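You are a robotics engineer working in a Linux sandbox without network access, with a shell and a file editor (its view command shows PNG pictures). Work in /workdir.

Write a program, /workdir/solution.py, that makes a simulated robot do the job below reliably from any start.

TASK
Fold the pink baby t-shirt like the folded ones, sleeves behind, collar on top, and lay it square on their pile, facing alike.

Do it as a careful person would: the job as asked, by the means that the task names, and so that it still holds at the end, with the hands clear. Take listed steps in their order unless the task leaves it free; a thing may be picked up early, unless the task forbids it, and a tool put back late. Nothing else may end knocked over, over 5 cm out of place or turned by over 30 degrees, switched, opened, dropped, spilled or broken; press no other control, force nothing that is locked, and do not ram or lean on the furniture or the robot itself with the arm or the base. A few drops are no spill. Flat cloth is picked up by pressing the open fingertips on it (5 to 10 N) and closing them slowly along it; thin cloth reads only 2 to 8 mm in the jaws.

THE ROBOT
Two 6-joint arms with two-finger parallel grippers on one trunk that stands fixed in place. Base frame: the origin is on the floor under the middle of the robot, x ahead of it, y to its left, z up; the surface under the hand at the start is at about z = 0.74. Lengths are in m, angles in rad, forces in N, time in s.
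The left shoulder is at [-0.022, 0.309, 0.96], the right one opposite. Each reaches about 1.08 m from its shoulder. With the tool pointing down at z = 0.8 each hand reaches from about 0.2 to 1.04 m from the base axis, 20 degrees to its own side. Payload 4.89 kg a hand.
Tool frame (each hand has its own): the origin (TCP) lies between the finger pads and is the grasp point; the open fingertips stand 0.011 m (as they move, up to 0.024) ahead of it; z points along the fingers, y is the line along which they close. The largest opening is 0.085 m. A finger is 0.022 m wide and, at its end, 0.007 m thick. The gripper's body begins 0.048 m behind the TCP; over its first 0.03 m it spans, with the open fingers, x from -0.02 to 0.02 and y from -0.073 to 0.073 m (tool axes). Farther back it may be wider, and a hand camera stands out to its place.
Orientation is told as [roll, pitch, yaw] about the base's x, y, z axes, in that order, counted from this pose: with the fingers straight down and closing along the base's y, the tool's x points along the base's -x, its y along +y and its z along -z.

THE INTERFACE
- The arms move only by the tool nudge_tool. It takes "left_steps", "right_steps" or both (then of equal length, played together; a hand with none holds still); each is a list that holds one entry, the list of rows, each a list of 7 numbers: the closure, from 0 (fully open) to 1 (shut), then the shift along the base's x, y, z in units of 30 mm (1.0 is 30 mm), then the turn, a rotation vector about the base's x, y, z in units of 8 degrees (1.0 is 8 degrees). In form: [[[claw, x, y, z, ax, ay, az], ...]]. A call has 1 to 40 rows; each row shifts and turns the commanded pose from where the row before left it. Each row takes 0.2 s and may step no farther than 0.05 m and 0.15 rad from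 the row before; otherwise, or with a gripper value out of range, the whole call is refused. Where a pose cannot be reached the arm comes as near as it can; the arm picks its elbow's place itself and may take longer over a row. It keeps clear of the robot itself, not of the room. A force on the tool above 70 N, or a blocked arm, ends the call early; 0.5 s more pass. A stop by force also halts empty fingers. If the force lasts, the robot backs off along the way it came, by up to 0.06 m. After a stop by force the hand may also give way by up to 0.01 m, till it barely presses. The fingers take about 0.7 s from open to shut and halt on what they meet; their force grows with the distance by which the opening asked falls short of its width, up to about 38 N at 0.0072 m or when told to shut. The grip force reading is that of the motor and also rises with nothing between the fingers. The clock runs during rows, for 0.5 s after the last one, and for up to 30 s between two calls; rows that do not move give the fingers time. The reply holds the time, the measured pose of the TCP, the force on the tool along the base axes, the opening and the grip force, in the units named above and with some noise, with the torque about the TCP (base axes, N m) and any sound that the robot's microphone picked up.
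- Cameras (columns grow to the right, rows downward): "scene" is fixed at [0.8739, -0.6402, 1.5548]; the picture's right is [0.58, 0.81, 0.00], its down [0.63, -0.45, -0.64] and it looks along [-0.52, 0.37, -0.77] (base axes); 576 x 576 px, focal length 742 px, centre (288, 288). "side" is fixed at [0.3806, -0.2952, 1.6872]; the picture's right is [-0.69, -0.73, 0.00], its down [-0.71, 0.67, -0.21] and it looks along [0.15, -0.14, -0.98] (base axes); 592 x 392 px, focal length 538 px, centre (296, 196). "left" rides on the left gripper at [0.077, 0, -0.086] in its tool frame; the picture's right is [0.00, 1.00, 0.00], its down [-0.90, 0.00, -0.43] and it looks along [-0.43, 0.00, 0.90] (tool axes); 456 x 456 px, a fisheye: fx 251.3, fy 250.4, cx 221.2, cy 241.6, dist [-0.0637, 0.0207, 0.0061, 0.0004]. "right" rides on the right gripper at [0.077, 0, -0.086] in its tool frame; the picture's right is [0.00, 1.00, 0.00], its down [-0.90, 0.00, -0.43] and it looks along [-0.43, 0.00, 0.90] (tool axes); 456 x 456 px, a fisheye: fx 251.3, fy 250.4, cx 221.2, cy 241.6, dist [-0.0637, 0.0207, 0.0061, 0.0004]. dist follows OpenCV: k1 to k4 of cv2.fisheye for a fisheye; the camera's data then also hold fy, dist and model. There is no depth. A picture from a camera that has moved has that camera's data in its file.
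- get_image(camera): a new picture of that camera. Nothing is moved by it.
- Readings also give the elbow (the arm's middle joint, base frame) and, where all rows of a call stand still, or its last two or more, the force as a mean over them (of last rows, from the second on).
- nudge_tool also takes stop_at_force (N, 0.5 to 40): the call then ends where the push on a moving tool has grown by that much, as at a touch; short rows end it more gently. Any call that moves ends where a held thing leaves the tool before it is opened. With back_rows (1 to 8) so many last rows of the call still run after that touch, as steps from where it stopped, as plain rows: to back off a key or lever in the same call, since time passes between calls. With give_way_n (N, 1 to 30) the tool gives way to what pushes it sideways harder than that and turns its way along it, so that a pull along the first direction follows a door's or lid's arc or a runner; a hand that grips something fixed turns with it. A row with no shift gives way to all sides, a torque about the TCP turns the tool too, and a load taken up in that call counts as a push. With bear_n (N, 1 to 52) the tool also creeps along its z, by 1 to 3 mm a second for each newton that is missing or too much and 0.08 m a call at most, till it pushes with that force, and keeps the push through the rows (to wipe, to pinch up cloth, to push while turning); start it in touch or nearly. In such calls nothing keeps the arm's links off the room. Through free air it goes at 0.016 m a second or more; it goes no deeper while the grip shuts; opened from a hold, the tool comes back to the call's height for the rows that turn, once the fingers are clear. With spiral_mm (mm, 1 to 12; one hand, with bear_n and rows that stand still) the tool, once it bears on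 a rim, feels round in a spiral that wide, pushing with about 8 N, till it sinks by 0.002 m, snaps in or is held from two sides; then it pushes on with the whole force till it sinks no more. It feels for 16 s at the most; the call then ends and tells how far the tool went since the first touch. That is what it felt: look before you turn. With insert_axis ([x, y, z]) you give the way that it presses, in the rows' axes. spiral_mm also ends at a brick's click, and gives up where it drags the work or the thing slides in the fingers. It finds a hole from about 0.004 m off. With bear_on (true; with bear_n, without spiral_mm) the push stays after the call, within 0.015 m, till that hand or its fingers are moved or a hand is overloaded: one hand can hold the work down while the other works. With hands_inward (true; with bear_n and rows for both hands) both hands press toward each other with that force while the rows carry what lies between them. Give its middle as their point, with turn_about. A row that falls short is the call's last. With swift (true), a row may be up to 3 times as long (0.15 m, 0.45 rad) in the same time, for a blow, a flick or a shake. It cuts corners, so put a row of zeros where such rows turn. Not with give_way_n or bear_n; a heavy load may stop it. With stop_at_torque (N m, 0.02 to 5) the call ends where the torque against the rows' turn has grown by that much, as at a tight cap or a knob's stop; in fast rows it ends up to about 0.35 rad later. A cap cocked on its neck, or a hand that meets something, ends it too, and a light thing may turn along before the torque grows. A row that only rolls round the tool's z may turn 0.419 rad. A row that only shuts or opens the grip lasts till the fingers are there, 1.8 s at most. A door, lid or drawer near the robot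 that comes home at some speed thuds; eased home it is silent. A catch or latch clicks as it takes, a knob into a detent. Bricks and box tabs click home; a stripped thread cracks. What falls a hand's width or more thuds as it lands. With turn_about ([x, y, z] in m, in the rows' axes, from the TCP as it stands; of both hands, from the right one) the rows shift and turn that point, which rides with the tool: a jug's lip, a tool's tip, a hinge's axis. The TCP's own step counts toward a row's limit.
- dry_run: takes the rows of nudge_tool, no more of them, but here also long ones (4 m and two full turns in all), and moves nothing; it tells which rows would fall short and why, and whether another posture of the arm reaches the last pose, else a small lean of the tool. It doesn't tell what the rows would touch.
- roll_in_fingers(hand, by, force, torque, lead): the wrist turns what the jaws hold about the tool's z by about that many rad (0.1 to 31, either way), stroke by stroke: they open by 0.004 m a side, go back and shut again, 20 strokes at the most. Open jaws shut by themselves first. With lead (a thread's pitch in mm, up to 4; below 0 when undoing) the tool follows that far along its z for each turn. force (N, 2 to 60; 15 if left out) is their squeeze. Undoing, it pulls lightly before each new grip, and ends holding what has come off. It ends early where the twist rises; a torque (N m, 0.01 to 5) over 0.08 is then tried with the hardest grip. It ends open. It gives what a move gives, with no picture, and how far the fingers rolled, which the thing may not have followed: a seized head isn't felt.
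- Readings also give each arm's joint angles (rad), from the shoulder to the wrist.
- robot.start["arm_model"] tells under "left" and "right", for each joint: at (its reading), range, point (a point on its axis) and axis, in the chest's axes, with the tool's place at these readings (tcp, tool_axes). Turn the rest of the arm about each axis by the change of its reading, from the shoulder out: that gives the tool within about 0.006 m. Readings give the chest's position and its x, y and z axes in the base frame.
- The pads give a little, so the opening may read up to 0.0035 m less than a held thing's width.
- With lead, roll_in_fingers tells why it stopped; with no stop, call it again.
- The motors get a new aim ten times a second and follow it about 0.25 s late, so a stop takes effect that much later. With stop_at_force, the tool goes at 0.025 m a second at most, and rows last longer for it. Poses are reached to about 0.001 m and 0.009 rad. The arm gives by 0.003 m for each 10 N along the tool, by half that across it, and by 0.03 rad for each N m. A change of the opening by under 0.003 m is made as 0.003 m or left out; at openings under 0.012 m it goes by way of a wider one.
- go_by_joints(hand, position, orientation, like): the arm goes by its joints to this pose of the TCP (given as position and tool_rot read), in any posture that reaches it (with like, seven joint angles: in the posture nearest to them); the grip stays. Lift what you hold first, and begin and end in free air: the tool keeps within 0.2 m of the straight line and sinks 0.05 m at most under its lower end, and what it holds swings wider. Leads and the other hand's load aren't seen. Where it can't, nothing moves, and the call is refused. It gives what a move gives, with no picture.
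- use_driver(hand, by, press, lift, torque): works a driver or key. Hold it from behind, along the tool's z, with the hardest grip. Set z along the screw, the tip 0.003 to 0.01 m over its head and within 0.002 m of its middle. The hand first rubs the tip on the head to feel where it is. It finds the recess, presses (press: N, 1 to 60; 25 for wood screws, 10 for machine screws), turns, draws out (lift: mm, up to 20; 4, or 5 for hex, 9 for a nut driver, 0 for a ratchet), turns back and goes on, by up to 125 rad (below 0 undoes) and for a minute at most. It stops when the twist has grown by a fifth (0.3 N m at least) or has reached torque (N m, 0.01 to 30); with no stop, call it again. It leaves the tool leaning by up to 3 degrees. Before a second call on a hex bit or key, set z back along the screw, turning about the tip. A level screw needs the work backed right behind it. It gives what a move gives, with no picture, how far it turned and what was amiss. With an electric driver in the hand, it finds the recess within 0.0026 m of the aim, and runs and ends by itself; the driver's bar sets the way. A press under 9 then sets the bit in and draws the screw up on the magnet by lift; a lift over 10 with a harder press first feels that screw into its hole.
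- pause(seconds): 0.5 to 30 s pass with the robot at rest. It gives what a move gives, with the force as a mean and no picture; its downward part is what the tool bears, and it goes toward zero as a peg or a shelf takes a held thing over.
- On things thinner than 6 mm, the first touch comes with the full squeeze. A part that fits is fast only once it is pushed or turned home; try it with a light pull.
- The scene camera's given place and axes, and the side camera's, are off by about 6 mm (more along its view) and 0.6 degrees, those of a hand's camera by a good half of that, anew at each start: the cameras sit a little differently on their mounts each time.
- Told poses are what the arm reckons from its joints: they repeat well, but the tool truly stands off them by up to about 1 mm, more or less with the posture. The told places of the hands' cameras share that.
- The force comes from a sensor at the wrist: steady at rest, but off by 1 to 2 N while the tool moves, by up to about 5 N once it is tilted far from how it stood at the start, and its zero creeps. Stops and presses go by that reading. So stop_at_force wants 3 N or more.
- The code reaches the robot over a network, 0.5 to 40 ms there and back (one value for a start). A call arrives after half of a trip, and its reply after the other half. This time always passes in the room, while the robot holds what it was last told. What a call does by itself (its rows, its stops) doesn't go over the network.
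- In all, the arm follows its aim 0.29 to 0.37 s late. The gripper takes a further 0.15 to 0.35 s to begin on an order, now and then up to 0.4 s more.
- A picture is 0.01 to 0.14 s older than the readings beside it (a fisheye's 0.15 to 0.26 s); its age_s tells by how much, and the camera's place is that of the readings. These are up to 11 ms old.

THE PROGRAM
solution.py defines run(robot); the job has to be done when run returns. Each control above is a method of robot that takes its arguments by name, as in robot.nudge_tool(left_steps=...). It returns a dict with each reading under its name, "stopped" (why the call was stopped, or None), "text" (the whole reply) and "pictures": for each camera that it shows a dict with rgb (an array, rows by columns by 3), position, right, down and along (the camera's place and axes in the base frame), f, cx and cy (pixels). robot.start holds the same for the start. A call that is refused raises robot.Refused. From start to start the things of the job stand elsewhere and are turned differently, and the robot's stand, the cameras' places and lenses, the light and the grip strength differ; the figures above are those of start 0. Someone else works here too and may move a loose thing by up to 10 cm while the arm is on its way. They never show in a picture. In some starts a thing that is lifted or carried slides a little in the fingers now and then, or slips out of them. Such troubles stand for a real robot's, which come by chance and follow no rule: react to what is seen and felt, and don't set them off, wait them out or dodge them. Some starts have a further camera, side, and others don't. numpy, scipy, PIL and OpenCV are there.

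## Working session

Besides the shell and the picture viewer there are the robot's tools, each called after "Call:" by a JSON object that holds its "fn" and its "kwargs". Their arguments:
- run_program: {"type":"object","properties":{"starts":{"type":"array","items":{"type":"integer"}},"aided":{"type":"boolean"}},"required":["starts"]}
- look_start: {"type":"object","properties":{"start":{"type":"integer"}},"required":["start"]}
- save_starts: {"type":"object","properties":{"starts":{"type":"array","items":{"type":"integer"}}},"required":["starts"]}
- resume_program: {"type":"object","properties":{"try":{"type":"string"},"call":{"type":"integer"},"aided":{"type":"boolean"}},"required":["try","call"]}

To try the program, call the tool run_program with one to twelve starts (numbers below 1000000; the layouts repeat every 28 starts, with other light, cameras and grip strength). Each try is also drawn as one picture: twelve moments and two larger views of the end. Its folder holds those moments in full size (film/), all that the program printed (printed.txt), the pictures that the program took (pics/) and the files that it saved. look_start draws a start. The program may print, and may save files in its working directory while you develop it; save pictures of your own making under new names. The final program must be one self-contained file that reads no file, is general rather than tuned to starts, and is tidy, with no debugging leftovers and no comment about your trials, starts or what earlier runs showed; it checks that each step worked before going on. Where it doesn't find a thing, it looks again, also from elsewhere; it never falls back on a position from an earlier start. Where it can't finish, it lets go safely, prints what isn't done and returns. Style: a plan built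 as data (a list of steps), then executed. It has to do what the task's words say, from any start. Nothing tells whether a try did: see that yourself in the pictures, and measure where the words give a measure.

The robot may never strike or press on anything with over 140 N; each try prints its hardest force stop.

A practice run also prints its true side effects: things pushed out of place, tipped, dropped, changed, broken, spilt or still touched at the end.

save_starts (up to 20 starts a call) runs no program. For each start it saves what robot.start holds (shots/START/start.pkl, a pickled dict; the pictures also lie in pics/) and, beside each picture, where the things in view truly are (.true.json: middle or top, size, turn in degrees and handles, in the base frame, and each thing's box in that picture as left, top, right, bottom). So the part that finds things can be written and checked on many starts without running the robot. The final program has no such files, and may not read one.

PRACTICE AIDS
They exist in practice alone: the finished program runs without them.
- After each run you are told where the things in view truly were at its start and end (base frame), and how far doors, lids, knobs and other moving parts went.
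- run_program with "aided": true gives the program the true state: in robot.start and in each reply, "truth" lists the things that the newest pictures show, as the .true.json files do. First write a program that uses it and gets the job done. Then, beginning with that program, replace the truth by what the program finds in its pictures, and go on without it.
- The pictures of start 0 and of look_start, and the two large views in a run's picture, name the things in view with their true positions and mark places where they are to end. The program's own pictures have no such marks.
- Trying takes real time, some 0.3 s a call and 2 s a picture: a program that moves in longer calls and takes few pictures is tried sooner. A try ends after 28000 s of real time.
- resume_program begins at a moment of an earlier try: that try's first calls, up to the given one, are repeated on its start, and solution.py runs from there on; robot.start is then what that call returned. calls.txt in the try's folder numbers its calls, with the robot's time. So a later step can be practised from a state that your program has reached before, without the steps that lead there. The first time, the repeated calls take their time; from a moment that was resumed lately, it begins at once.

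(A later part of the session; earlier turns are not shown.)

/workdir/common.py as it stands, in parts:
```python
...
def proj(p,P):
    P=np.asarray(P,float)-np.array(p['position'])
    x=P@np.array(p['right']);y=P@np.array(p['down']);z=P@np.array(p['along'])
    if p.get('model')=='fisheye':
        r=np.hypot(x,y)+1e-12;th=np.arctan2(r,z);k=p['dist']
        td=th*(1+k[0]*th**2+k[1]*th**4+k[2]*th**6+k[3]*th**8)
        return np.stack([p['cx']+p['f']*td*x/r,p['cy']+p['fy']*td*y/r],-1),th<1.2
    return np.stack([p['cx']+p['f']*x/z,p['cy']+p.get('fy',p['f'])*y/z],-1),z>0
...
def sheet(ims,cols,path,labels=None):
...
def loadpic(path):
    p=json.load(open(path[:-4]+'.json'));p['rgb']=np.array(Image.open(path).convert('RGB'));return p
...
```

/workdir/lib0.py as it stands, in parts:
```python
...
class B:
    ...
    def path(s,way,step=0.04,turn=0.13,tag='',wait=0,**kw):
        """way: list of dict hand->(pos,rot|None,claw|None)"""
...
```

```bash
cd /workdir && cat src/f_plan.py src/g_route.py
```

```text
# --------------------------------------------------------------------- plan
# In each step both hands pinch the shirt, lift it and lay it down again, dragging it across
# the line between them. Seen from the first grip to the second, they drag to the left.
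#   find:  reads the hold off the shirt as it lies, or gives None where the step doesn't apply
#   grips: s and n of the two pinches on the shirt
#   lift:  how far along the drag from the pinch, and how high
#   lay:   how far along the drag from the end, and how high
#   goal:  where the shirt is laid: on free "table", "here", or on the "pile"
#   needs: s and n of corners of the room that it takes there
#   splay: how far the hands lean apart

Step = namedtuple("Step", "name find grips lift lay goal needs splay", defaults=((), 0.0))

# places: of both pinches; outward: the heading of each pleat, away from the other hand;
# ends: s and n of both pinches once laid; side: -1 for the mirrored step; sense: -1 to turn the shirt over
Hold = namedtuple("Hold", "places outward ends frame side sense", defaults=(None, 1.0, 1.0))

Sight = namedtuple("Sight", "shirt print_place")


def plain_hold(step, frame, side=1.0):
    """The hold of a step on a shirt that lies just so."""
    ends = np.array(step.grips) * [1.0, side]
    ends = ends if side > 0 else ends[::-1]
    places = frame.at(ends[:, 0], ends[:, 1])
    return Hold(places, heading(places - places[::-1]), ends, frame, side)


def set_in(shirt, place, direction, depth):
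    """The place, shifted so that it lies that deep inside the edge in this direction."""
    inside = place - 0.02 * direction
    return place + np.clip(shirt.reach(inside, direction) - 0.02 - depth, -0.015, 0.015) * direction


def face_up_fit(sight, shape, tolerance):
    """The frame of the shirt if it has this shape and shows its print on the chest."""
    for fit in sight.shirt.fits(shape):
        if (fit.misfit < tolerance and sight.print_place is not None
                and norm(fit.frame.at(0.22) - sight.print_place) < 0.04):
            return fit.frame
    return None


def find_cuffs(step, sight):
    """A pinch at the upper end of each cuff, which is where the sleeve's edge runs on farther."""
    cuffs = [fit.frame for fit in sight.shirt.fits(CUFF, 6) if fit.misfit < 0.0035][:2]
    if len(cuffs) < 2:
        return None
    places = []
    for cuff in cuffs:
        along = np.linspace(0.015, 0.045, 7)
        side = min((1, -1), key=lambda k: np.abs(sight.shirt.distance(cuff.at(along, k * 0.040))).mean())
        places.append(cuff.at(0.014, side * 0.024))
    order = np.argsort([-place[1] for place in places])
    return [Hold(np.array(places)[order], np.array([c.angle + np.pi for c in cuffs])[order], np.array(step.grips))]


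def find_hem(step, sight):
    fit = sight.shirt.fits(HEM)[0]
    if fit.misfit > 0.012 or sight.shirt.area < 0.045:
        return None
    hold = plain_hold(step, fit.frame)
    places = [set_in(sight.shirt, set_in(sight.shirt, place, -unit(fit.frame.angle), 0.013), unit(outward), 0.017)
              for place, outward in zip(hold.places, hold.outward)]
    hold = hold._replace(places=np.array(places))
    if sight.print_place is None and sight.shirt.fits(FLAT)[0].misfit < 0.015:
        hold = hold._replace(ends=hold.ends[::-1], sense=-1.0)
    return [hold]


def fold_line(step, sight, frame, side):
    hold = plain_hold(step, frame, side)
    places = [set_in(sight.shirt, place, unit(outward), 0.022) for place, outward in zip(hold.places, hold.outward)]
    return hold._replace(places=np.array(places))


def find_first_side(step, sight):
    frame = face_up_fit(sight, FLAT, 0.012)
    return frame and [fold_line(step, sight, frame, side) for side in (1.0, -1.0)]


def find_second_side(step, sight):
    for side, shape in ONE_SIDE_OPEN.items():
        frame = face_up_fit(sight, shape, 0.016)
        if frame:
            return [fold_line(step, sight, frame, side)]
    return None


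def find_middle(step, sight):
    frame = face_up_fit(sight, STRIP, 0.018)
    if frame is None:
        return None
    hold = plain_hold(step, frame)
    return [hold._replace(ends=hold.ends * [0.0, 1.0])]


BODY = [(0, 0.13), (0.1, 0.13), (0.19, 0.165), (0.243, 0.205), (0.34, 0.05)]
PLAN = [
    Step("spread it by the cuffs", find_cuffs, grips=[(0.20, 0.188), (0.20, -0.188)],
         lift=[(0.0, 0.085), (0.0, 0.36)], lay=[(-0.27, 0.33), (-0.27, 0.236), (-0.07, 0.036), (0.0, 0.011)],
         goal="table", needs=[(-0.03, 0.13), (0.2, 0.2), (0.23, 0), (0.2, -0.2), (-0.03, -0.13)]),
    Step("lay it flat by the hem", find_hem, grips=[(0.013, -0.1135), (0.013, 0.1135)],
         lift=[(-0.03, 0.056), (-0.21, 0.37)], lay=[(-0.34, 0.37), (-0.34, 0.31), (-0.075, 0.046), (0.0, 0.011)],
         goal="table", needs=BODY + [(s, -n) for s, n in BODY[::-1]]),
    Step("fold one side behind", find_first_side, grips=[(0.022, 0.074), (0.305, 0.068)],
         lift=[(-0.018, 0.06), (-0.148, 0.29)], lay=[(-0.21, 0.29), (-0.21, 0.21), (-0.04, 0.035), (0.0, 0.006)],
         goal="table", needs=[(0.34, 0.09), (0, 0.09)] + [(s, -n) for s, n in BODY]),
    Step("fold the other side behind", find_second_side, grips=[(0.022, 0.074), (0.305, 0.068)],
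         lift=[(-0.015, 0.05), (-0.06, 0.11)], lay=[(-0.106, 0.132), (-0.102, 0.11), (-0.02, 0.025), (0.005, 0.006)],
         goal="here"),
    Step("fold it in half onto the pile", find_middle, grips=[(0.165, -0.057), (0.165, 0.057)],
         lift=[(0.0, 0.06), (0.0, 0.27)], lay=[(-0.173, 0.21), (-0.173, 0.16), (-0.035, 0.03), (0.0, 0.010)],
         goal="pile", splay=0.26),
]


# ------------------------------------------------------------------- routes

Pile = namedtuple("Pile", "frame top")
PILE_LENGTH, PILE_WIDTH = 0.175, 0.16

# The poses of both hands (an array of waypoints by hands by 6) over the pinch, at it, through
# the lift and the carry, through the lay, and clear above its end.
Route = namedtuple("Route", "cost poses")
HOVER = 0.07
CARRY_POINTS = 2


def off_pile(pile, places):
    """How far these places lie beside the pile."""
    rel = places - pile.frame.at(PILE_LENGTH / 2)
    ahead = unit(pile.frame.angle)
    return np.hypot(np.maximum(np.abs(rel @ ahead) - PILE_LENGTH / 2, 0),
                    np.maximum(np.abs(rel @ left_of(ahead)) - PILE_WIDTH / 2, 0))


def is_clear(hand, poses, pile):
    """Whether the arm reaches all these poses without touching the table or the pile."""
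    stance = posture(hand, poses)
    centres, radii = arm_balls(hand, poses)
    ground = np.full(centres.shape[:-1], TABLE_Z)
    if pile:
        ground[off_pile(pile, centres[..., :2]) < radii + 0.01] = pile.top
    return bool(stance.spare.min() > 0.004 and np.abs(stance.roll).max() < MOST_ROLL
                and (centres[..., 2] - radii > ground + 0.002).all())


def within_reach(hand, poses, toward, most):
    """Each pose, leant just so far toward that side that the arm reaches it, and by how much."""
    amounts = np.linspace(0, 1, 15)[:, None] * most * np.ones(len(poses))
    tried = np.repeat(poses[None], len(amounts), 0)
    tried[..., 4:] += amounts[..., None] * toward
    pick = (posture(hand, tried).spare > 0.012).argmax(0), np.arange(len(poses))
    return tried[pick], amounts[pick]


def track(step, hold, target, surface):
    """The places, heights and pleat headings of both pinches, waypoint by waypoint."""
    def shifted(places, path, sense):
        line = places[1] - places[0]
        return [places + sense * u * left_of(line) / norm(line) for u, _ in path]

    ends = target.at(hold.ends[:, 0], hold.ends[:, 1])
    if hold.frame:
        ends += (ends - ends[::-1]) * (norm(np.diff(hold.places, axis=0)) / norm(np.diff(ends, axis=0)) - 1) / 2
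    lift = [(0.0, HOVER), (0.0, 0.005)] + step.lift
    lay = step.lay + [(step.lay[-1][0] + 0.005, 0.08)]
    before, after = shifted(hold.places, lift, 1.0), shifted(ends, lay, hold.sense)
    lines = before[-1][1] - before[-1][0], ends[1] - ends[0]
    turn = wrap(heading(lines[1]) - heading(lines[0]))
    shares = np.linspace(0, 1, CARRY_POINTS + 2)[1:-1]
    between = [(1 - k) * before[-1].mean(0) + k * after[0].mean(0) + np.outer([-0.5, 0.5], unit(
        heading(lines[0]) + k * turn)) * ((1 - k) * norm(lines[0]) + k * norm(lines[1])) for k in shares]
    low, high = TABLE_Z + np.array(lift)[:, 1], surface + np.array(lay)[:, 1]
    heights = np.concatenate([low, low[-1] + shares * (high[0] - low[-1]), high])
    turns = turn + wrap(heading(ends - ends[::-1]) - turn - hold.outward)
    progress = np.concatenate([np.zeros(len(lift)), shares, np.ones(len(lay))])
    return np.array(before + between + after), heights, hold.outward + progress[:, None] * turns


def hand_routes(hand, places, heights, outward, splay, pile):
    """The ways for one hand to follow a track, with its camera on the outer or the inner side."""
    radial = unit(heading(places - BASE[hand][:2]))
    toward, most = radial.copy(), np.where(heights > heights[-2] + 0.05, 1.15, 0.7)
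    toward[:2] = unit(outward[0]) * np.sign(unit(outward[0]) @ radial[0])
    most[:2] = 0.55
    poses = np.column_stack([places, heights, outward, -splay * unit(outward)])
    poses, leans = within_reach(hand, poses, toward, most)
    poses[:2, 4:] = poses[np.argmax(leans[:2]), 4:]
    poses[-2, 2] += 0.02 * abs(poses[-2, 4:] @ left_of(unit(outward[-2])))
    cost = 3 * norm(poses[1, 4:]) ** 2 + 2 * leans[-2] ** 2 + (leans ** 2).mean()
    routes = []
    for camera_inside in (0, 1):
        poses = poses + [0, 0, 0, np.pi, 0, 0]
        roll = posture(hand, poses).roll.mean()
        poses[:, 3] += wrap(roll) - roll
        if is_clear(hand, poses, pile):
            routes.append(Route(cost + 0.03 * camera_inside + 0.02 * abs(wrap(roll)), poses))
    return routes


def best_route(step, hold, target, pile):
    """The easiest way for the two hands to do a step, or None."""
    places, heights, outward = track(step, hold, target, pile.top if step.goal == "pile" else TABLE_Z)
    routes = []
    for order in ((0, 1), (1, 0)):
        line = places[:, order[0]] - places[:, order[1]]
        if (line[:, 1] < -0.3 * norm(line)).any():
            continue
        options = {hand: [] for hand in HANDS}
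        for splay in (step.splay, step.splay + 0.2):
            for hand, k in zip(HANDS, order):
                options[hand] += [(route, arm_balls(hand, route.poses))
                                  for route in hand_routes(hand, places[:, k], heights, outward[:, k], splay, pile)]
            if not (options["left"] or options["right"]):
                break
            for (left, a), (right, b) in product(options["left"], options["right"]):
                gap = ball_gap(a, b).min()
                if gap > 0.012:
                    routes.append(Route(left.cost + right.cost + 5 * max(0.04 - gap, 0),
                                        np.stack([left.poses, right.poses], 1)))
            if routes:
                break
    return min(routes, key=lambda route: route.cost, default=None)


def free_places(step, side, room, pile):
    """For each direction, a few frames near both arms where the laid shirt has room, and what each costs."""
    corners = np.array(step.needs + step.needs[:1]) * [1.0, side]
    rim = np.vstack([np.linspace(a, b, 5)[:-1] for a, b in zip(corners[:-1], corners[1:])] + [corners.mean(0)])
    centres = room.grid.all_places()[::4, ::4].reshape(-1, 2)
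    centres = centres[room.distance(centres) < -0.06]
    far = sum(np.maximum(norm(centres - BASE[h][:2]) - 0.6, 0) ** 2 for h in HANDS)
    for angle in np.radians(np.arange(-180, 180, 15)):
        origins = centres - rim[-1, 0] * unit(angle) - rim[-1, 1] * left_of(unit(angle))
        points = Frame(origins[:, None], angle).at(rim[:, 0], rim[:, 1])
        slack = np.minimum(-room.distance(points), off_pile(pile, points) - 0.01).min(-1)
        crowding = (np.maximum(0.03 - slack, 0) / 0.03) ** 2
        rank = np.where(slack > -0.008, crowding + 5 * far, np.inf)
        for _ in range(4):
            best = np.argmin(rank)
            if np.isfinite(rank[best]):
                yield Frame(origins[best], angle), crowding[best]
            rank[norm(centres - centres[best]) < 0.04] = np.inf


def cost_ahead(number, frame, side, pile):
    """What the steps from this one on cost, up to the next that moves the shirt, if it lies so."""
    step = PLAN[number]
    sides = (-side,) if step.goal == "here" else (1.0, -1.0) if step.find is find_first_side else (1.0,)
    holds = [plain_hold(step, frame, k) for k in sides]
    if step.goal == "pile":
        holds, frame = [hold._replace(ends=hold.ends * [0.0, 1.0]) for hold in holds], pile.frame
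    routes = [best_route(step, hold, frame, pile) for hold in holds]
    cost = min((route.cost for route in routes if route), default=np.inf)
    if step.goal == "here" and np.isfinite(cost):
        cost += cost_ahead(number + 1, frame, 1.0, pile)
    return cost


def choose_route(number, holds, room, pile):
    """The route for a step and the frame where it lays the shirt, picked with the next steps in mind."""
    step, options = PLAN[number], []
    for hold in holds:
        if step.goal == "table":
            targets = free_places(step, hold.side, room, pile)
        else:
            targets = [(hold.frame if step.goal == "here" else pile.frame, 0.0)]
        for target, cost in targets:
            route = best_route(step, hold, target, pile)
            if route and step.goal == "table":
                cost += min(cost_ahead(number + 1, target, hold.side, pile), 100.0)
                if hold.frame:
                    cost += 0.1 * abs(wrap(target.angle - hold.frame.angle))
            if route:
                options.append((cost + route.cost, route, target))
    for cost, route, target in sorted(options, key=lambda option: option[0]):
        if is_safe(rows_between(route.poses[0], [Way(*poses) for poses in route.poses[1:]]), pile):
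            DEBUG and debug_route(step, cost, route, target)
            return route, target
    raise Trouble(f"the arms have no way to {step.name}")


def is_safe(rows, pile):
    return (all(is_clear(hand, rows[:, i], pile) for i, hand in enumerate(HANDS))
            and arm_gap(rows[:, 0], rows[:, 1]).min() > 0.008)
```

```bash
cd /workdir && cat src/h_job.py src/debug.py mk.sh; echo ------; cat tmp/raw.py; echo ------; cat tmp/exp8.py
```

```text
# ---------------------------------------------------------------------- job

OPEN, READY, RELEASE, SHUT = 0.0, 0.58, 0.65, 1.0
CAMERA_UP, CAMERA_BACK = 0.11, 0.077      # a hand's camera, from the fingertips
CELL = 0.0015
MOST_STEPS = 16


class Job:
    def __init__(self, robot):
        self.hands = Hands(robot)
        self.fixed_cameras = [name for name in robot.start["pictures"] if name not in HANDS]
        self.overview = list(robot.start["pictures"].values())
        self.survey = []
        self.pile = None

    def travel(self, left, right, rest=0):
        """Take the empty hands to these poses by a way on which they touch nothing."""
        start = self.hands.poses()
        goal = Way(left, right, FAST, rest)
        high = [pose_of(p, max(p[2], 0.95), p[3], p[4:]) for p in (left, right)]
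        high = [within_reach(h, p[None], unit(heading(p[:2] - BASE[h][:2])), 1.0)[0][0] for h, p in zip(HANDS, high)]
        for ways in ([], [Way(*high)], [Way(start[0], PARK["right"]), Way(left, PARK["right"])],
                     [Way(PARK["left"], start[1]), Way(PARK["left"], right)],
                     [Way(PARK["left"], start[1]), Way(PARK["left"], PARK["right"]), Way(*high)],
                     [Way(start[0], PARK["right"]), Way(PARK["left"], PARK["right"]), Way(*high)]):
            if is_safe(rows_between(start, ways + [goal])[2:], self.pile):
                return self.hands.follow(ways + [goal])
        raise Trouble("the arms have no free way")

    def look(self, place, z, height, aside=0.0):
        """A picture of a place from that far above, taken by the nearer hand."""
        hand = min(HANDS, key=lambda h: norm(place - BASE[h][:2]) - 0.1 * SIDE[h] * (z > TABLE_Z))
        ahead = unit(heading(place - BASE[hand][:2]))
        for back in np.arange(0.0, 0.4, 0.01):
            pose = pose_of(place + (CAMERA_BACK - 0.03 - back) * ahead + aside * left_of(ahead),
                           z + height - CAMERA_UP, heading(ahead))
            if posture(hand, pose).spare > 0.015:
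                break
        self.hands.claw = dict.fromkeys(HANDS, OPEN)
        self.travel(*(pose if h == hand else PARK[h] for h in HANDS), rest=2)
        return self.hands.picture(hand)

    def search(self, what, test, see, place):
        """Look at a place; if the thing is not there, look for it with all cameras and from elsewhere."""
        for lookout in (None, (0.65, -0.25), (0.65, 0.25), (0.85, 0.0), None):
            for _ in range(3):
                if place is None:
                    break
                found, centre = see(place)
                if found and norm(centre - place) < 0.06:
                    return found
                place = centre
            pictures = [self.look(np.array(lookout), TABLE_Z, 0.46)] if lookout else []
            place = rough_place(pictures + [self.hands.picture(name) for name in self.fixed_cameras], test)
        raise Trouble(f"{what} is not to be seen")

    def see_shirt(self, place):
        picture = self.look(place, TABLE_Z, 0.45)
        self.survey = self.survey[:2] + [picture]
        view = TopView(picture, Grid(place, 0.36, CELL), TABLE_Z + 0.006)
        cells = pink_cells(view)
        shirt = largest_patch(ndimage.binary_closing(cells, iterations=3), view.grid, 0.012)
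        if shirt is None:
            return None, None
        white = ndimage.binary_erosion(shirt.mask, iterations=5) & ~cells & (view.bright > typical(view.bright, cells))
        print_place = view.grid.places(np.argwhere(white).mean(0)) if white.sum() * CELL ** 2 > 1e-4 else None
        DEBUG and debug_sight(view, shirt, white)
        return Sight(shirt, print_place), shirt.centre

    def see_pile(self, place):
        picture = self.look(place, TABLE_Z + 0.06, 0.36)
        top = self.pile.top if self.pile else TABLE_Z + 0.06
        shape = self.pile_shape(picture, place, top)
        if shape is None:
            return None, None
        if self.pile is None:
            self.survey = [picture, self.look(shape.centre, TABLE_Z + 0.06, 0.36, aside=-0.12)]
            top = top_height(self.survey, shape.centre)
            shape = self.pile_shape(picture, place, top)
        fit = shape.fits(PACKET)[0]
        DEBUG and log('PILE', np.round(fit.frame.at(0.087), 4), round(np.degrees(fit.frame.angle), 1), top, fit.misfit)
        return Pile(fit.frame, top) if fit.misfit < 0.012 else None, shape.centre

    @staticmethod
    def pile_shape(picture, place, top):
        view = TopView(picture, Grid(place, 0.25, CELL), top - 0.008)
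        return largest_patch(green_cells(view), view.grid, 0.012)

    def lies_as_seen(self, shirt, poses):
        """Whether the hands, hovering over their pinches, still see the cloth where it was."""
        for hand, pose in zip(HANDS, poses):
            picture = self.hands.picture(hand)
            view = TopView(picture, Grid(pose, 0.12, 0.002), TABLE_Z + 0.006)
            places = view.grid.all_places()
            depth = shirt.distance(places)
            near = (norm(places - pose[:2]) < 0.045) & (view.bright > 60) & (np.abs(depth) > 0.006)
            wrong = (pink_cells(view) != (depth < 0))[near].mean()
            DEBUG and log('   hover', hand, round(wrong, 3))
            if wrong > 0.15:
                return False
        return True

    def perform(self, step, route, shirt):
        """Pinch, lift, carry, lay and let go."""
        hands = self.hands
        poses = route.poses
        first_lay = len(poses) - 1 - len(step.lay)
        hands.claw = dict.fromkeys(HANDS, READY)
        self.travel(*poses[0], rest=1)
        if not self.lies_as_seen(shirt, poses[0]):
            raise Trouble("the shirt has been moved")
        hands.follow([Way(*poses[1], GENTLE)])
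        hands.pinch()
        hands.check_hold()
        hands.follow([Way(*p, CARRY) for p in poses[2:first_lay]] + [Way(*poses[first_lay], CARRY, 3)])
        DEBUG and hands.picture('scene')
        hands.check_hold()
        hands.follow([Way(*p, GENTLE) for p in poses[first_lay + 1:-1]])
        hands.grip(RELEASE)
        hands.follow([Way(*poses[-1], CARRY)])

    def let_go(self):
        """Put down whatever the hands hold, and lift them clear."""
        hands = self.hands
        if hands.claw["left"] == SHUT:
            hands.grip(RELEASE)
        poses = hands.poses()
        poses[:, 2] = np.maximum(poses[:, 2], TABLE_Z + 0.09)
        hands.follow([Way(*poses)])

    def work(self):
        self.pile = self.search("the pile", plainly_green, self.see_pile, rough_place(self.overview, plainly_green))
        place = rough_place(self.overview, plainly_pink)
        room = None
        number = 0
        for _ in range(MOST_STEPS):
            if PLAN[number].goal == "pile":
                self.pile = self.search("the pile", plainly_green, self.see_pile, self.pile.frame.at(PILE_LENGTH / 2))
            sight = self.search("the shirt", plainly_pink, self.see_shirt, place)
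            room = room or free_room(self.survey)
            step = PLAN[number]
            holds = step.find(step, sight)
            if not holds:
                raise Trouble(f"the shirt does not lie so that I can {step.name}")
            route, target = choose_route(number, holds, room, self.pile)
            try:
                self.perform(step, route, sight.shirt)
            except Trouble as trouble:
                log(trouble)
                self.let_go()
                continue
            place = target.at(0.17)
            number += 1
            if number == len(PLAN):
                self.look(self.pile.frame.at(PILE_LENGTH / 2), self.pile.top, 0.36)
                self.travel(PARK["left"], PARK["right"])
                return


def run(robot):
    job = Job(robot)
    try:
        job.work()
    except Trouble as trouble:
        print(f"Not done: {trouble}.")


import time as _time, builtins as _b
DEBUG = True
_T0 = _time.time()
def log(*a):
    with open('log.txt', 'a') as f: _b.print(*a, file=f)
def debug_call(hands, rows):
    L = hands.reading
    n = len(next(iter(rows.values())))
    log(f"   call {n} rows t={L['time_s']} wall={_time.time()-_T0:.0f}", *[f"| {h[0]} {np.round(hands.pose(h),3).tolist()} F={L[h+'_contact_force']} o={L[h+'_opening']}" for h in HANDS], L['stopped'] or '')
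    if L['stopped'] or 'short' in L['text']: log('   TEXT', [l for l in L['text'].split('\n') if 'short' in l or 'stop' in l])
def debug_route(step, cost, route, target):
    log(f"ROUTE {step.name}: cost {cost:.2f} own {route.cost:.2f} target {np.round(target.origin,3)} {np.degrees(target.angle):.0f}",
        'lean pinch', np.round(np.degrees(norm(route.poses[1,:,4:]))), 'max', np.round(np.degrees(norm(route.poses[:,:,4:]).max(0))), 'end', np.round(np.degrees(norm(route.poses[-2,:,4:]))),
        'gap %.3f' % arm_gap(route.poses[:,0], route.poses[:,1]).min())
_N=[0]
def debug_sight(view, shirt, white):
    from PIL import Image
    im=np.clip(view.rgb,0,255).astype('u1')
    for q in shirt.rim: im[tuple(np.round((q-shirt.grid.origin)/shirt.grid.cell).astype(int))]=(0,0,0)
    _N[0]+=1
    Image.fromarray(im[::-1,::-1]).save(f'sight{_N[0]:02d}.png')
    log('SIGHT',_N[0],'centre',np.round(shirt.centre,3),'area %.4f white %.5f'%(shirt.area,white.sum()*shirt.grid.cell**2),
        *['%s %.1f (%.3f %.3f %.0f)'%(k,1000*f.misfit,*f.frame.origin,np.degrees(f.frame.angle)) for k,sh in dict(hem=HEM,flat=FLAT,oL=ONE_SIDE_OPEN[1],oR=ONE_SIDE_OPEN[-1],strip=STRIP).items() for f in shirt.fits(sh)[:1] if f.misfit<0.03])
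#!/bin/bash
cd /workdir && cat src/[a-z]_*.py src/debug.py > base.py
------


def raw_route(job, frame, path, splay=0.0, pleat=None, frames=None):
    """path: rows of (s0,n0,z0,s1,n1,z1) in frame; first row is the pinch."""
    path = np.array(path, float)
    path = np.vstack([path[0] + [0, 0, .065, 0, 0, .065], path]).reshape(-1, 2, 3)
    frames = [frame] * len(path) if frames is None else [frames[0]] + frames
    places = np.array([f.at(p[:, 0], p[:, 1]) for f, p in zip(frames, path)])
    heights = TABLE_Z + path[..., 2]
    out0 = heading(places[0] - places[0, ::-1]) if pleat is None else frame.angle + np.array(pleat)
    line = np.unwrap(heading(places[:, 0] - places[:, 1]))
    outward = out0 + (line - line[0])[:, None] * (pleat is None)
    routes = []
    for order in ((0, 1), (1, 0)):
        d = places[:, order[0]] - places[:, order[1]]
        if (d[:, 1] < -0.5 * norm(d)).any(): continue
        for sp in (splay, splay + 0.2, splay + 0.35):
            opts = [hand_routes(h, places[:, k], heights[:, k], outward[:, k], sp, job.pile) for h, k in zip(HANDS, order)]
            for l, r in product(*opts):
                gap = arm_gap(l.poses, r.poses).min()
                if gap > 0.01: routes.append(Route(l.cost + r.cost + 5 * max(0.04 - gap, 0), np.stack([l.poses, r.poses], 1)))
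    return min(routes, key=lambda r: r.cost).poses


def raw_pinch(hands, ready):
    claws = {h: [r] * 3 + list(np.linspace(r, 1, 5)[1:-1]) + [1.0] * 4 for h, r in zip(HANDS, np.broadcast_to(ready, 2).tolist())}
    hands.call({hand: [[claw, 0, 0, -0.002, 0, 0, 0] for claw in claws[hand]] for hand in HANDS}, bear_n=7)
    hands.claw = dict.fromkeys(HANDS, 1.0); hands.told = dict(hands.claw)


def raw_do(job, poses, ready=0.58, tail=1, release=0.65, shots=(), approach=True, step=GENTLE):
    hands = job.hands
    if approach:
        hands.claw = dict(zip(HANDS, np.broadcast_to(ready, 2).tolist()))
        job.travel(*poses[0])
    hands.follow([Way(*poses[1], GENTLE)])
    raw_pinch(hands, ready)
    k = 2
    for stop in list(shots) + [len(poses) - tail]:
        hands.follow([Way(*p, step) for p in poses[k:stop]]); k = stop
        hands.picture('scene')
    hands.grip(release)
    if tail: hands.follow([Way(*p, GENTLE) for p in poses[k:]])


def new_job(robot, pile, angle):
    job = Job.__new__(Job)
    job.hands = Hands(robot); job.fixed_cameras = ['scene']; job.survey = []
    job.pile = Pile(Frame(np.array(pile) - 0.087 * unit(np.radians(angle)), np.radians(angle)), 0.8)
    return job


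def arc(P, E, z1=0.014):
    P, E = np.array(P, float), np.array(E, float)
    D = norm(E - P); d = (E - P) / D[:, None]
    rows = [np.column_stack([P + k * (E - P), 0.005 + k * (z1 - 0.005) + h * D]).ravel() for k, h in ((0, 0), (.2, .27), (.5, .45), (.8, .27), (1, 0))]
    return rows + [np.column_stack([E + 0.025 * d, [z1 + 0.012] * 2]).ravel(), np.column_stack([E + 0.035 * d, [0.07] * 2]).ravel()]
------


def run(robot):
    KEY = {118.9: (6, (0.5259, 0.071), 9.6), 129.4: (10, (0.724, 0.047), 38), 123.9: (12, (0.6148, -0.0982), -32.4)}
    start, pile, angle = KEY[round(robot.start['time_s'], 1)]
    job = new_job(robot, pile, angle)
    sight, _ = job.see_shirt({6: np.array([.601, -.233]), 10: np.array([.6, -.33]), 12: np.array([.632, -.352])}[start])
    F = face_up_fit(sight, STRIP, 0.02)
    n = 0.056
    def go(path, **k):
        raw_do(job, raw_route(job, F, [(u, n, z, u, -n, z) for u, z in path], splay=0.26), 0.58, **k)
    if start == 6:
        go([(0.178, 0.005), (0.178, 0.05), (0.19, 0.11), (0.235, 0.14), (0.10, 0.14), (0.03, 0.05), (0.0, 0.012), (-0.005, 0.08)], shots=(5, 6))
    else:
        go([(0.07, 0.005), (0.08, 0.04), (0.14, 0.085), (0.14, 0.065), (0.085, 0.02), (0.066, 0.008), (0.061, 0.07)], shots=(4,))
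        sight, _ = job.see_shirt(F.at(0.2))
        c = 0.2 + sight.shirt.reach(F.at(0.2), unit(F.angle)); f = 0.2 - sight.shirt.reach(F.at(0.2), -unit(F.angle))
        s = c - 0.328 + 0.178; d = s - f
        log('collar, fold', c, f)
        go([(s, 0.005), (s - 0.025, 0.05), (f + 0.01, d - 0.005), (f - d + 0.03, 0.038), (f - d - 0.003, 0.012), (f - d - 0.008, 0.08)], shots=(4,))
    sight, _ = job.see_shirt(F.at(0.08))
    W = [sight.shirt.reach(F.at(0.1), k * left_of(unit(F.angle))) for k in (1, -1)]
    F = Frame(F.at(0, (W[0] - W[1]) / 2), F.angle)
    n = 0.06
    e = [0.08 + sight.shirt.reach(F.at(0.08, k * n), unit(F.angle)) for k in (1, -1)]
    log('width', W, 'edge', e, 'fold', 0.08 - sight.shirt.reach(F.at(0.08), -unit(F.angle)))
    s = np.array(e) - 0.027
    path = [(0, 0.012), (-0.02, 0.06), (-0.08, 0.26), (-0.15, 0.26), (-0.15, 0.21), (-0.035, 0.105), (0.0, 0.08), (0.005, 0.14)]
    rows = [((s[0] if i < 3 else 0.15) + u, n, z, (s[1] if i < 3 else 0.15) + u, -n, z) for i, (u, z) in enumerate(path)]
    raw_do(job, raw_route(job, F, rows, splay=0.26, frames=[F] * 3 + [job.pile.frame] * 5), 0.52, shots=(5,))
    job.look(job.pile.frame.at(PILE_LENGTH / 2), job.pile.top, 0.36)
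```

Call:
{"fn": "resume_program", "kwargs": {"try": "013_start6", "call": 55}}

```text
start 6: the program ran to its end; ended at 179 s after 26 calls; force stops 0; side effects: none; picture: runs/027_start6/film.png
truly, at the start (base frame, m): pink baby t-shirt middle [0.664, -0.265, 0.76], its own corners (two of the hem, then the upper outer ends) [[0.606, -0.314, 0.741], [0.663, -0.343, 0.744], [0.724, -0.359, 0.741], [0.584, -0.198, 0.743]], the middle of its top edge [0.695, -0.273, 0.741], 28% lying open; folded baby t-shirt middle [0.528, 0.073, 0.79], turned -81.0 degrees; folded baby t-shirt middle [0.533, 0.071, 0.77], turned -80.0 degrees; folded baby t-shirt middle [0.537, 0.078, 0.75], turned -83.0 degrees
truly, at the end (base frame, m): pink baby t-shirt middle [0.485, 0.012, 0.789], its own corners (two of the hem, then the upper outer ends) [[0.445, -0.093, 0.743], [0.501, -0.052, 0.758], [0.58, 0.065, 0.816], [0.454, -0.004, 0.749]], the middle of its top edge [0.567, 0.054, 0.802], 32% lying open; folded baby t-shirt middle [0.528, 0.073, 0.79], turned -81.0 degrees; folded baby t-shirt middle [0.533, 0.071, 0.77], turned -80.0 degrees; folded baby t-shirt middle [0.537, 0.078, 0.75], turned -83.0 degrees
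truly, parts that move: white shipping carton right bottom flap turns from 90 (shut) to 0 (open) degrees: -0 at the start, -0 to -0 on the way, -0 at the end; white shipping carton back bottom flap turns from 90 (shut) to 0 (open) degrees: 0 at the start, 0 to 0 on the way, 0 at the end; white shipping carton right wall turns from 90 (shut) to 0 (open) degrees: 2 at the start, 2 to 2 on the way, 2 at the end; white shipping carton back wall turns from 90 (shut) to 0 (open) degrees: 178 at the start, 178 to 178 on the way, 178 at the end; white shipping carton right top flap turns from 90 (shut) to 0 (open) degrees: -0 at the start, -0 to -0 on the way, -0 at the end; white shipping carton back top flap turns from 90 (shut) to 0 (open) degrees: 0 at the start, 0 to 0 on the way, 0 at the end
```

Call:
{"fn": "resume_program", "kwargs": {"try": "013_start12", "call": 57}}

```text
start 12: the program crashed; ended at 153 s after 13 calls; force stops 0; side effects: none; picture: runs/028_start12/film.png
truly, at the start (base frame, m): pink baby t-shirt middle [0.585, -0.295, 0.76], its own corners (two of the hem, then the upper outer ends) [[0.515, -0.324, 0.741], [0.56, -0.368, 0.744], [0.613, -0.403, 0.741], [0.53, -0.207, 0.743]], the middle of its top edge [0.612, -0.312, 0.741], 28% lying open; folded baby t-shirt middle [0.617, -0.096, 0.79], turned -123.0 degrees; folded baby t-shirt middle [0.613, -0.104, 0.77], turned -122.0 degrees; folded baby t-shirt middle [0.621, -0.1, 0.75], turned -125.0 degrees
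truly, at the end (base frame, m): pink baby t-shirt middle [0.638, -0.347, 0.75], its own corners (two of the hem, then the upper outer ends) [[0.58, -0.289, 0.741], [0.505, -0.353, 0.741], [0.718, -0.35, 0.745], [0.692, -0.382, 0.741]], the middle of its top edge [0.779, -0.378, 0.742], 46% lying open; white shipping carton back bottom flap middle [0.535, 0.5, 0.75], turned to 0.0 degrees (shut 90.0, open 0.0); white shipping carton right bottom flap middle [0.538, 0.47, 0.744], turned to -0.0 degrees (shut 90.0, open 0.0); white shipping carton right wall middle [0.62, 0.47, 0.744], turned to 2.0 degrees (shut 90.0, open 0.0); white shipping carton back wall middle [0.62, 0.5, 0.75], turned to 178.0 degrees (shut 90.0, open 0.0); folded baby t-shirt middle [0.617, -0.096, 0.79], turned -123.0 degrees; red tape gun middle [0.639, 0.264, 0.769], turned 10.0 degrees; folded baby t-shirt middle [0.613, -0.104, 0.77], turned -122.0 degrees; white shipping carton right top flap middle [0.702, 0.47, 0.744], turned to -0.0 degrees (shut 90.0, open 0.0); white shipping carton back top flap middle [0.705, 0.5, 0.75], turned to 0.0 degrees (shut 90.0, open 0.0); folded baby t-shirt middle [0.621, -0.1, 0.75], turned -125.0 degrees
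truly, parts that move: white shipping carton back bottom flap turns from 90 (shut) to 0 (open) degrees: 0 at the start, 0 to 0 on the way, 0 at the end; white shipping carton right bottom flap turns from 90 (shut) to 0 (open) degrees: -0 at the start, -0 to -0 on the way, -0 at the end; white shipping carton right wall turns from 90 (shut) to 0 (open) degrees: 2 at the start, 2 to 2 on the way, 2 at the end; white shipping carton back wall turns from 90 (shut) to 0 (open) degrees: 178 at the start, 178 to 178 on the way, 178 at the end; white shipping carton right top flap turns from 90 (shut) to 0 (open) degrees: -0 at the start, -0 to -0 on the way, -0 at the end; white shipping carton back top flap turns from 90 (shut) to 0 (open) degrees: 0 at the start, 0 to 0 on the way, 0 at the end
Traceback (most recent call last):
  File "solution.py", line 1010, in run
    go([(s, 0.005), (s - 0.025, 0.05), (f + 0.01, d - 0.005), (f - d + 0.03, 0.038), (f - d - 0.003, 0.012), (f - d - 0.008, 0.08)], shots=(4,))
    ~~^^^^^^^^^^^^^^^^^^^^^^^^^^^^^^^^^^^^^^^^^^^^^^^^^^^^^^^^^^^^^^^^^^^^^^^^^^^^^^^^^^^^^^^^^^^^^^^^^^^^^^^^^^^^^^^^^^^^^^^^^^^^^^^^^^^^^^^^^^
  File "solution.py", line 1001, in go
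    raw_do(job, raw_route(job, F, [(u, n, z, u, -n, z) for u, z in path], splay=0.26), 0.58, **k)
                ~~~~~~~~~^^^^^^^^^^^^^^^^^^^^^^^^^^^^^^^^^^^^^^^^^^^^^^^^^^^^^^^^^^^^
  File "solution.py", line 955, in raw_route
    return min(routes, key=lambda r: r.cost).poses
           ~~~^^^^^^^^^^^^^^^^^^^^^^^^^^^^^^
ValueError: min() iterable argument is empty
```

```bash
cd /workdir && cat runs/027_start6/log.txt | cut -c1-260; ls runs/027_start6 runs/027_start6/pics; cat runs/028_start12/log.txt | cut -c1-260; cat tmp/sv.py sg.py
```

```text
   call 3 rows t=120.1 wall=3 | l [0.42, 0.42, 1.05, -0.002, 0.002, -0.003] F=[0.5, 0.2, -0.7] o=0.0848 | r [0.645, -0.217, 1.08, 0.328, -0.001, -0.004] F=[0.6, 0.2, -0.1] o=0.0851 
SIGHT 1 centre [ 0.601 -0.233] area 0.0510 white 0.00147 strip 6.0 (0.519 -0.379 61)
   call 15 rows t=124.0 wall=8 | l [0.557, -0.197, 0.81, -0.507, 0.228, -0.119] F=[-0.5, 0.7, -0.6] o=0.0363 | r [0.654, -0.252, 0.81, -0.504, -0.231, 0.128] F=[-0.2, -0.6, 0.8] o=0.0356 
   call 3 rows t=125.2 wall=12 | l [0.559, -0.196, 0.746, -0.518, 0.222, -0.131] F=[0.4, 1.3, 1.2] o=0.0363 | r [0.656, -0.251, 0.746, -0.511, -0.221, 0.126] F=[-0.4, -1.1, 0.8] o=0.0356 
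   call 10 rows t=133.4 wall=68 | l [0.559, -0.197, 0.746, -0.518, 0.229, -0.133] F=[0.1, 0.5, 7.4] o=0.0043 | r [0.656, -0.251, 0.745, -0.511, -0.221, 0.126] F=[-1.7, -1.0, 7.1] o=0.0079 
   call 9 rows t=135.8 wall=103 | l [0.586, -0.145, 0.875, -0.51, 0.222, -0.126] F=[0.2, 0.4, -0.6] o=0.004 | r [0.682, -0.202, 0.877, -0.52, -0.226, 0.132] F=[0.4, -0.6, -0.3] o=0.0076 
   call 7 rows t=137.9 wall=134 | l [0.52, -0.264, 0.881, -0.508, 0.229, -0.127] F=[0.9, 0.6, -1.5] o=0.0036 | r [0.617, -0.319, 0.88, -0.514, -0.23, 0.126] F=[-0.3, 0.0, 0.1] o=0.0076 
   call 9 rows t=140.3 wall=160 | l [0.47, -0.352, 0.752, -0.517, 0.227, -0.127] F=[0.2, 1.6, 1.4] o=0.0036 | r [0.568, -0.406, 0.752, -0.515, -0.226, 0.124] F=[0.2, -0.8, 0.7] o=0.0076 
   call 1 rows t=141.5 wall=170 | l [0.47, -0.352, 0.752, -0.517, 0.227, -0.127] F=[0.0, 0.6, 0.1] o=0.0297 | r [0.568, -0.406, 0.752, -0.514, -0.225, 0.123] F=[0.1, -1.0, 0.2] o=0.0297 
   call 4 rows t=142.9 wall=177 | l [0.467, -0.356, 0.819, -0.517, 0.227, -0.127] F=[0.5, 0.4, -1.2] o=0.0297 | r [0.564, -0.41, 0.82, -0.512, -0.225, 0.134] F=[0.0, -0.6, 0.0] o=0.0297 
   call 20 rows t=147.5 wall=182 | l [0.42, 0.42, 1.05, -0.002, -0.002, -0.002] F=[0.5, 0.2, -1.3] o=0.0848 | r [0.605, -0.298, 1.08, 0.224, -0.002, -0.002] F=[0.2, 0.1, -0.1] o=0.0851 
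SIGHT 2 centre [ 0.552 -0.318] area 0.0274 white 0.00106
width [np.float64(0.10300000000000001), np.float64(0.101)] edge [np.float64(0.14800000000000002), np.float64(0.137)] fold -0.009999999999999995
   call 19 rows t=152.3 wall=187 | l [0.526, -0.242, 0.817, -0.599, 0.213, -0.145] F=[-0.2, 0.8, -0.9] o=0.0413 | r [0.624, -0.312, 0.817, 2.535, -0.21, 0.15] F=[0.3, -1.0, 0.3] o=0.0409 
   call 3 rows t=153.5 wall=193 | l [0.525, -0.243, 0.753, -0.607, 0.221, -0.153] F=[0.3, 1.1, 0.2] o=0.0413 | r [0.624, -0.312, 0.753, 2.534, -0.216, 0.148] F=[-0.6, -0.5, 2.6] o=0.0413 
   call 10 rows t=161.9 wall=268 | l [0.527, -0.245, 0.747, -0.602, 0.221, -0.154] F=[-0.9, 0.2, 7.3] o=0.0 | r [0.625, -0.312, 0.753, 2.534, -0.217, 0.147] F=[0.7, -1.2, 7.0] o=0.0073 
   call 33 rows t=169.1 wall=307 | l [0.43, 0.117, 0.996, -1.407, 0.045, -0.258] F=[-0.3, 0.8, -0.7] o=0.0 | r [0.449, -0.003, 0.997, 1.745, -0.042, 0.257] F=[0.3, -1.2, 0.3] o=0.0059 
   call 13 rows t=172.3 wall=328 | l [0.578, 0.141, 0.82, -1.406, 0.042, -0.252] F=[0.1, 0.4, -0.1] o=0.0 | r [0.599, 0.023, 0.82, 1.735, -0.046, 0.258] F=[-0.3, -1.0, 1.3] o=0.0059 
   call 1 rows t=173.8 wall=337 | l [0.578, 0.141, 0.82, -1.406, 0.042, -0.25] F=[0.2, 0.6, -0.3] o=0.03 | r [0.599, 0.023, 0.82, 1.735, -0.046, 0.258] F=[0.4, -0.9, 0.7] o=0.03 
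   call 3 rows t=175.0 wall=343 | l [0.583, 0.141, 0.881, -1.396, 0.042, -0.257] F=[-0.3, 0.4, -0.4] o=0.03 | r [0.602, 0.023, 0.881, 1.735, -0.046, 0.258] F=[-0.1, -0.3, 0.4] o=0.03 
   call 17 rows t=179.0 wall=346 | l [0.564, 0.042, 1.05, -0.649, -0.001, -0.002] F=[0.0, 0.9, -0.5] o=0.0851 | r [0.42, -0.419, 1.049, 0.007, -0.002, -0.003] F=[0.1, 0.2, 0.5] o=0.0851 
runs/027_start6:
calls.txt
film
film.png
log.txt
pics
printed.txt
sight01.png
sight02.png
solution.py

runs/027_start6/pics:
076_right.json
076_right.png
083_scene.json
083_scene.png
085_scene.json
085_scene.png
087_scene.json
087_scene.png
091_right.json
091_right.png
098_scene.json
098_scene.png
100_scene.json
100_scene.png
104_left.json
104_left.png
   call 3 rows t=125.1 wall=4 | l [0.42, 0.42, 1.05, 0.004, -0.005, -0.0] F=[0.1, -0.1, -0.2] o=0.0851 | r [0.678, -0.346, 1.08, 0.122, 0.001, 0.005] F=[-0.2, -0.7, -0.3] o=0.0851 
SIGHT 1 centre [ 0.632 -0.352] area 0.0530 white 0.00152 strip 4.9 (0.472 -0.307 -16)
   call 16 rows t=130.3 wall=9 | l [0.555, -0.272, 0.811, -1.846, -0.074, -0.249] F=[0.4, -0.3, 2.0] o=0.0358 | r [0.525, -0.38, 0.811, 1.299, 0.072, 0.25] F=[0.1, 1.2, 0.2] o=0.0355 
   call 4 rows t=131.7 wall=14 | l [0.554, -0.272, 0.746, -1.846, -0.069, -0.253] F=[-0.4, 0.1, 7.9] o=0.0358 | r [0.524, -0.381, 0.745, 1.299, 0.072, 0.25] F=[-0.7, 0.6, 1.5] o=0.0355 
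   call 10 rows t=140.0 wall=95 | l [0.555, -0.272, 0.747, -1.846, -0.07, -0.255] F=[1.2, -1.3, 8.2] o=0.0083 | r [0.525, -0.381, 0.745, 1.297, 0.074, 0.251] F=[-0.4, 0.7, 6.6] o=0.0045 
   call 6 rows t=142.8 wall=146 | l [0.621, -0.291, 0.821, -1.839, -0.066, -0.246] F=[0.3, -0.5, 2.1] o=0.008 | r [0.59, -0.398, 0.822, 1.296, 0.065, 0.249] F=[-1.2, 0.4, 0.9] o=0.0045 
   call 7 rows t=144.8 wall=178 | l [0.551, -0.271, 0.752, -1.849, -0.068, -0.257] F=[1.7, -0.9, 7.1] o=0.0083 | r [0.521, -0.379, 0.749, 1.295, 0.072, 0.255] F=[-0.1, 0.3, 1.9] o=0.0038 
   call 1 rows t=147.2 wall=207 | l [0.551, -0.271, 0.754, -1.849, -0.066, -0.257] F=[-0.2, -0.8, 2.7] o=0.0301 | r [0.521, -0.379, 0.748, 1.304, 0.07, 0.256] F=[-0.5, 0.6, 0.6] o=0.0301 
   call 3 rows t=148.4 wall=212 | l [0.544, -0.269, 0.805, -1.837, -0.076, -0.247] F=[0.2, -0.6, 1.7] o=0.0301 | r [0.515, -0.377, 0.811, 1.293, 0.07, 0.247] F=[0.6, -0.3, -0.3] o=0.0301 
   call 18 rows t=152.7 wall=216 | l [0.42, 0.419, 1.05, -0.007, -0.002, -0.004] F=[0.3, 0.0, 0.0] o=0.0851 | r [0.71, -0.356, 1.079, 0.098, -0.002, -0.0] F=[0.0, 0.6, -1.0] o=0.0848 
SIGHT 2 centre [ 0.639 -0.354] area 0.0449 white 0.00158 hem 10.9 (0.665 -0.277 -106)
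collar, fold 0.312 0.032
import sys;sys.path.insert(0,'/workdir')
from common import *
import glob,re
ims=[];S=280
for r in eval('['+sys.argv[1]+']'):
    d=glob.glob(f'runs/{r:03d}_start*')[0]
    for f in sorted(glob.glob(d+'/pics/*scene.png'))[-4:]:
        p=loadpic(f);u=proj(p,[.58,-.22,.82])[0].astype(int)
        ims.append(cv2.resize(np.pad(p['rgb'],((150,150),(150,150),(0,0)))[u[1]:u[1]+300,u[0]:u[0]+300],(S,S)))
    ims.append(cv2.resize(np.array(Image.open(sorted(glob.glob(d+'/sight*.png'))[-1]))[130:-130,130:-130],(S,S)))
    print(r,[x for x in re.findall(r'o=([0-9.]+)',open(d+'/log.txt').read()) if float(x)<.02])
sheet(ims,5,'tmp/a.png')
import sys,glob
from common import *
ims=[]
sz=int(sys.argv[2]) if len(sys.argv)>2 else 360
for d in [d for r in eval('['+sys.argv[1]+']') for d in sorted(glob.glob(f'runs/{r:03d}_start*'))]:
    ims+=[cv2.resize(np.array(Image.open(f))[80:-80,80:-80],(sz,sz),interpolation=cv2.INTER_AREA) for f in sorted(glob.glob(d+'/sight*.png'))][1:]
sheet(ims,min(len(ims),1500//sz),'tmp/a.png')
```

```bash
cd /workdir && python tmp/sv.py 27 && cp tmp/a.png tmp/b.png && python - <<'E'
import sys;sys.path.insert(0,'/workdir')
from common import *
import glob
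ims=[]
for f in sorted(glob.glob('runs/027_start6/pics/*scene.png'))[:3]:
    p=loadpic(f);u=proj(p,[.58,-.27,.80])[0].astype(int)
    ims.append(cv2.resize(np.pad(p['rgb'],((150,150),(150,150),(0,0)))[u[1]:u[1]+300,u[0]:u[0]+300],(400,400)))
for f in ['runs/027_start6/sight01.png','runs/027_start6/sight02.png','runs/028_start12/sight02.png']:
    ims.append(cv2.resize(np.array(Image.open(f))[110:-110,110:-110],(400,400)))
sheet(ims,3,'tmp/a.png')
E
```

```text
27 ['0.0043', '0.0079', '0.004', '0.0076', '0.0036', '0.0076', '0.0036', '0.0076', '0.0', '0.0073', '0.0', '0.0059', '0.0', '0.0059']
```

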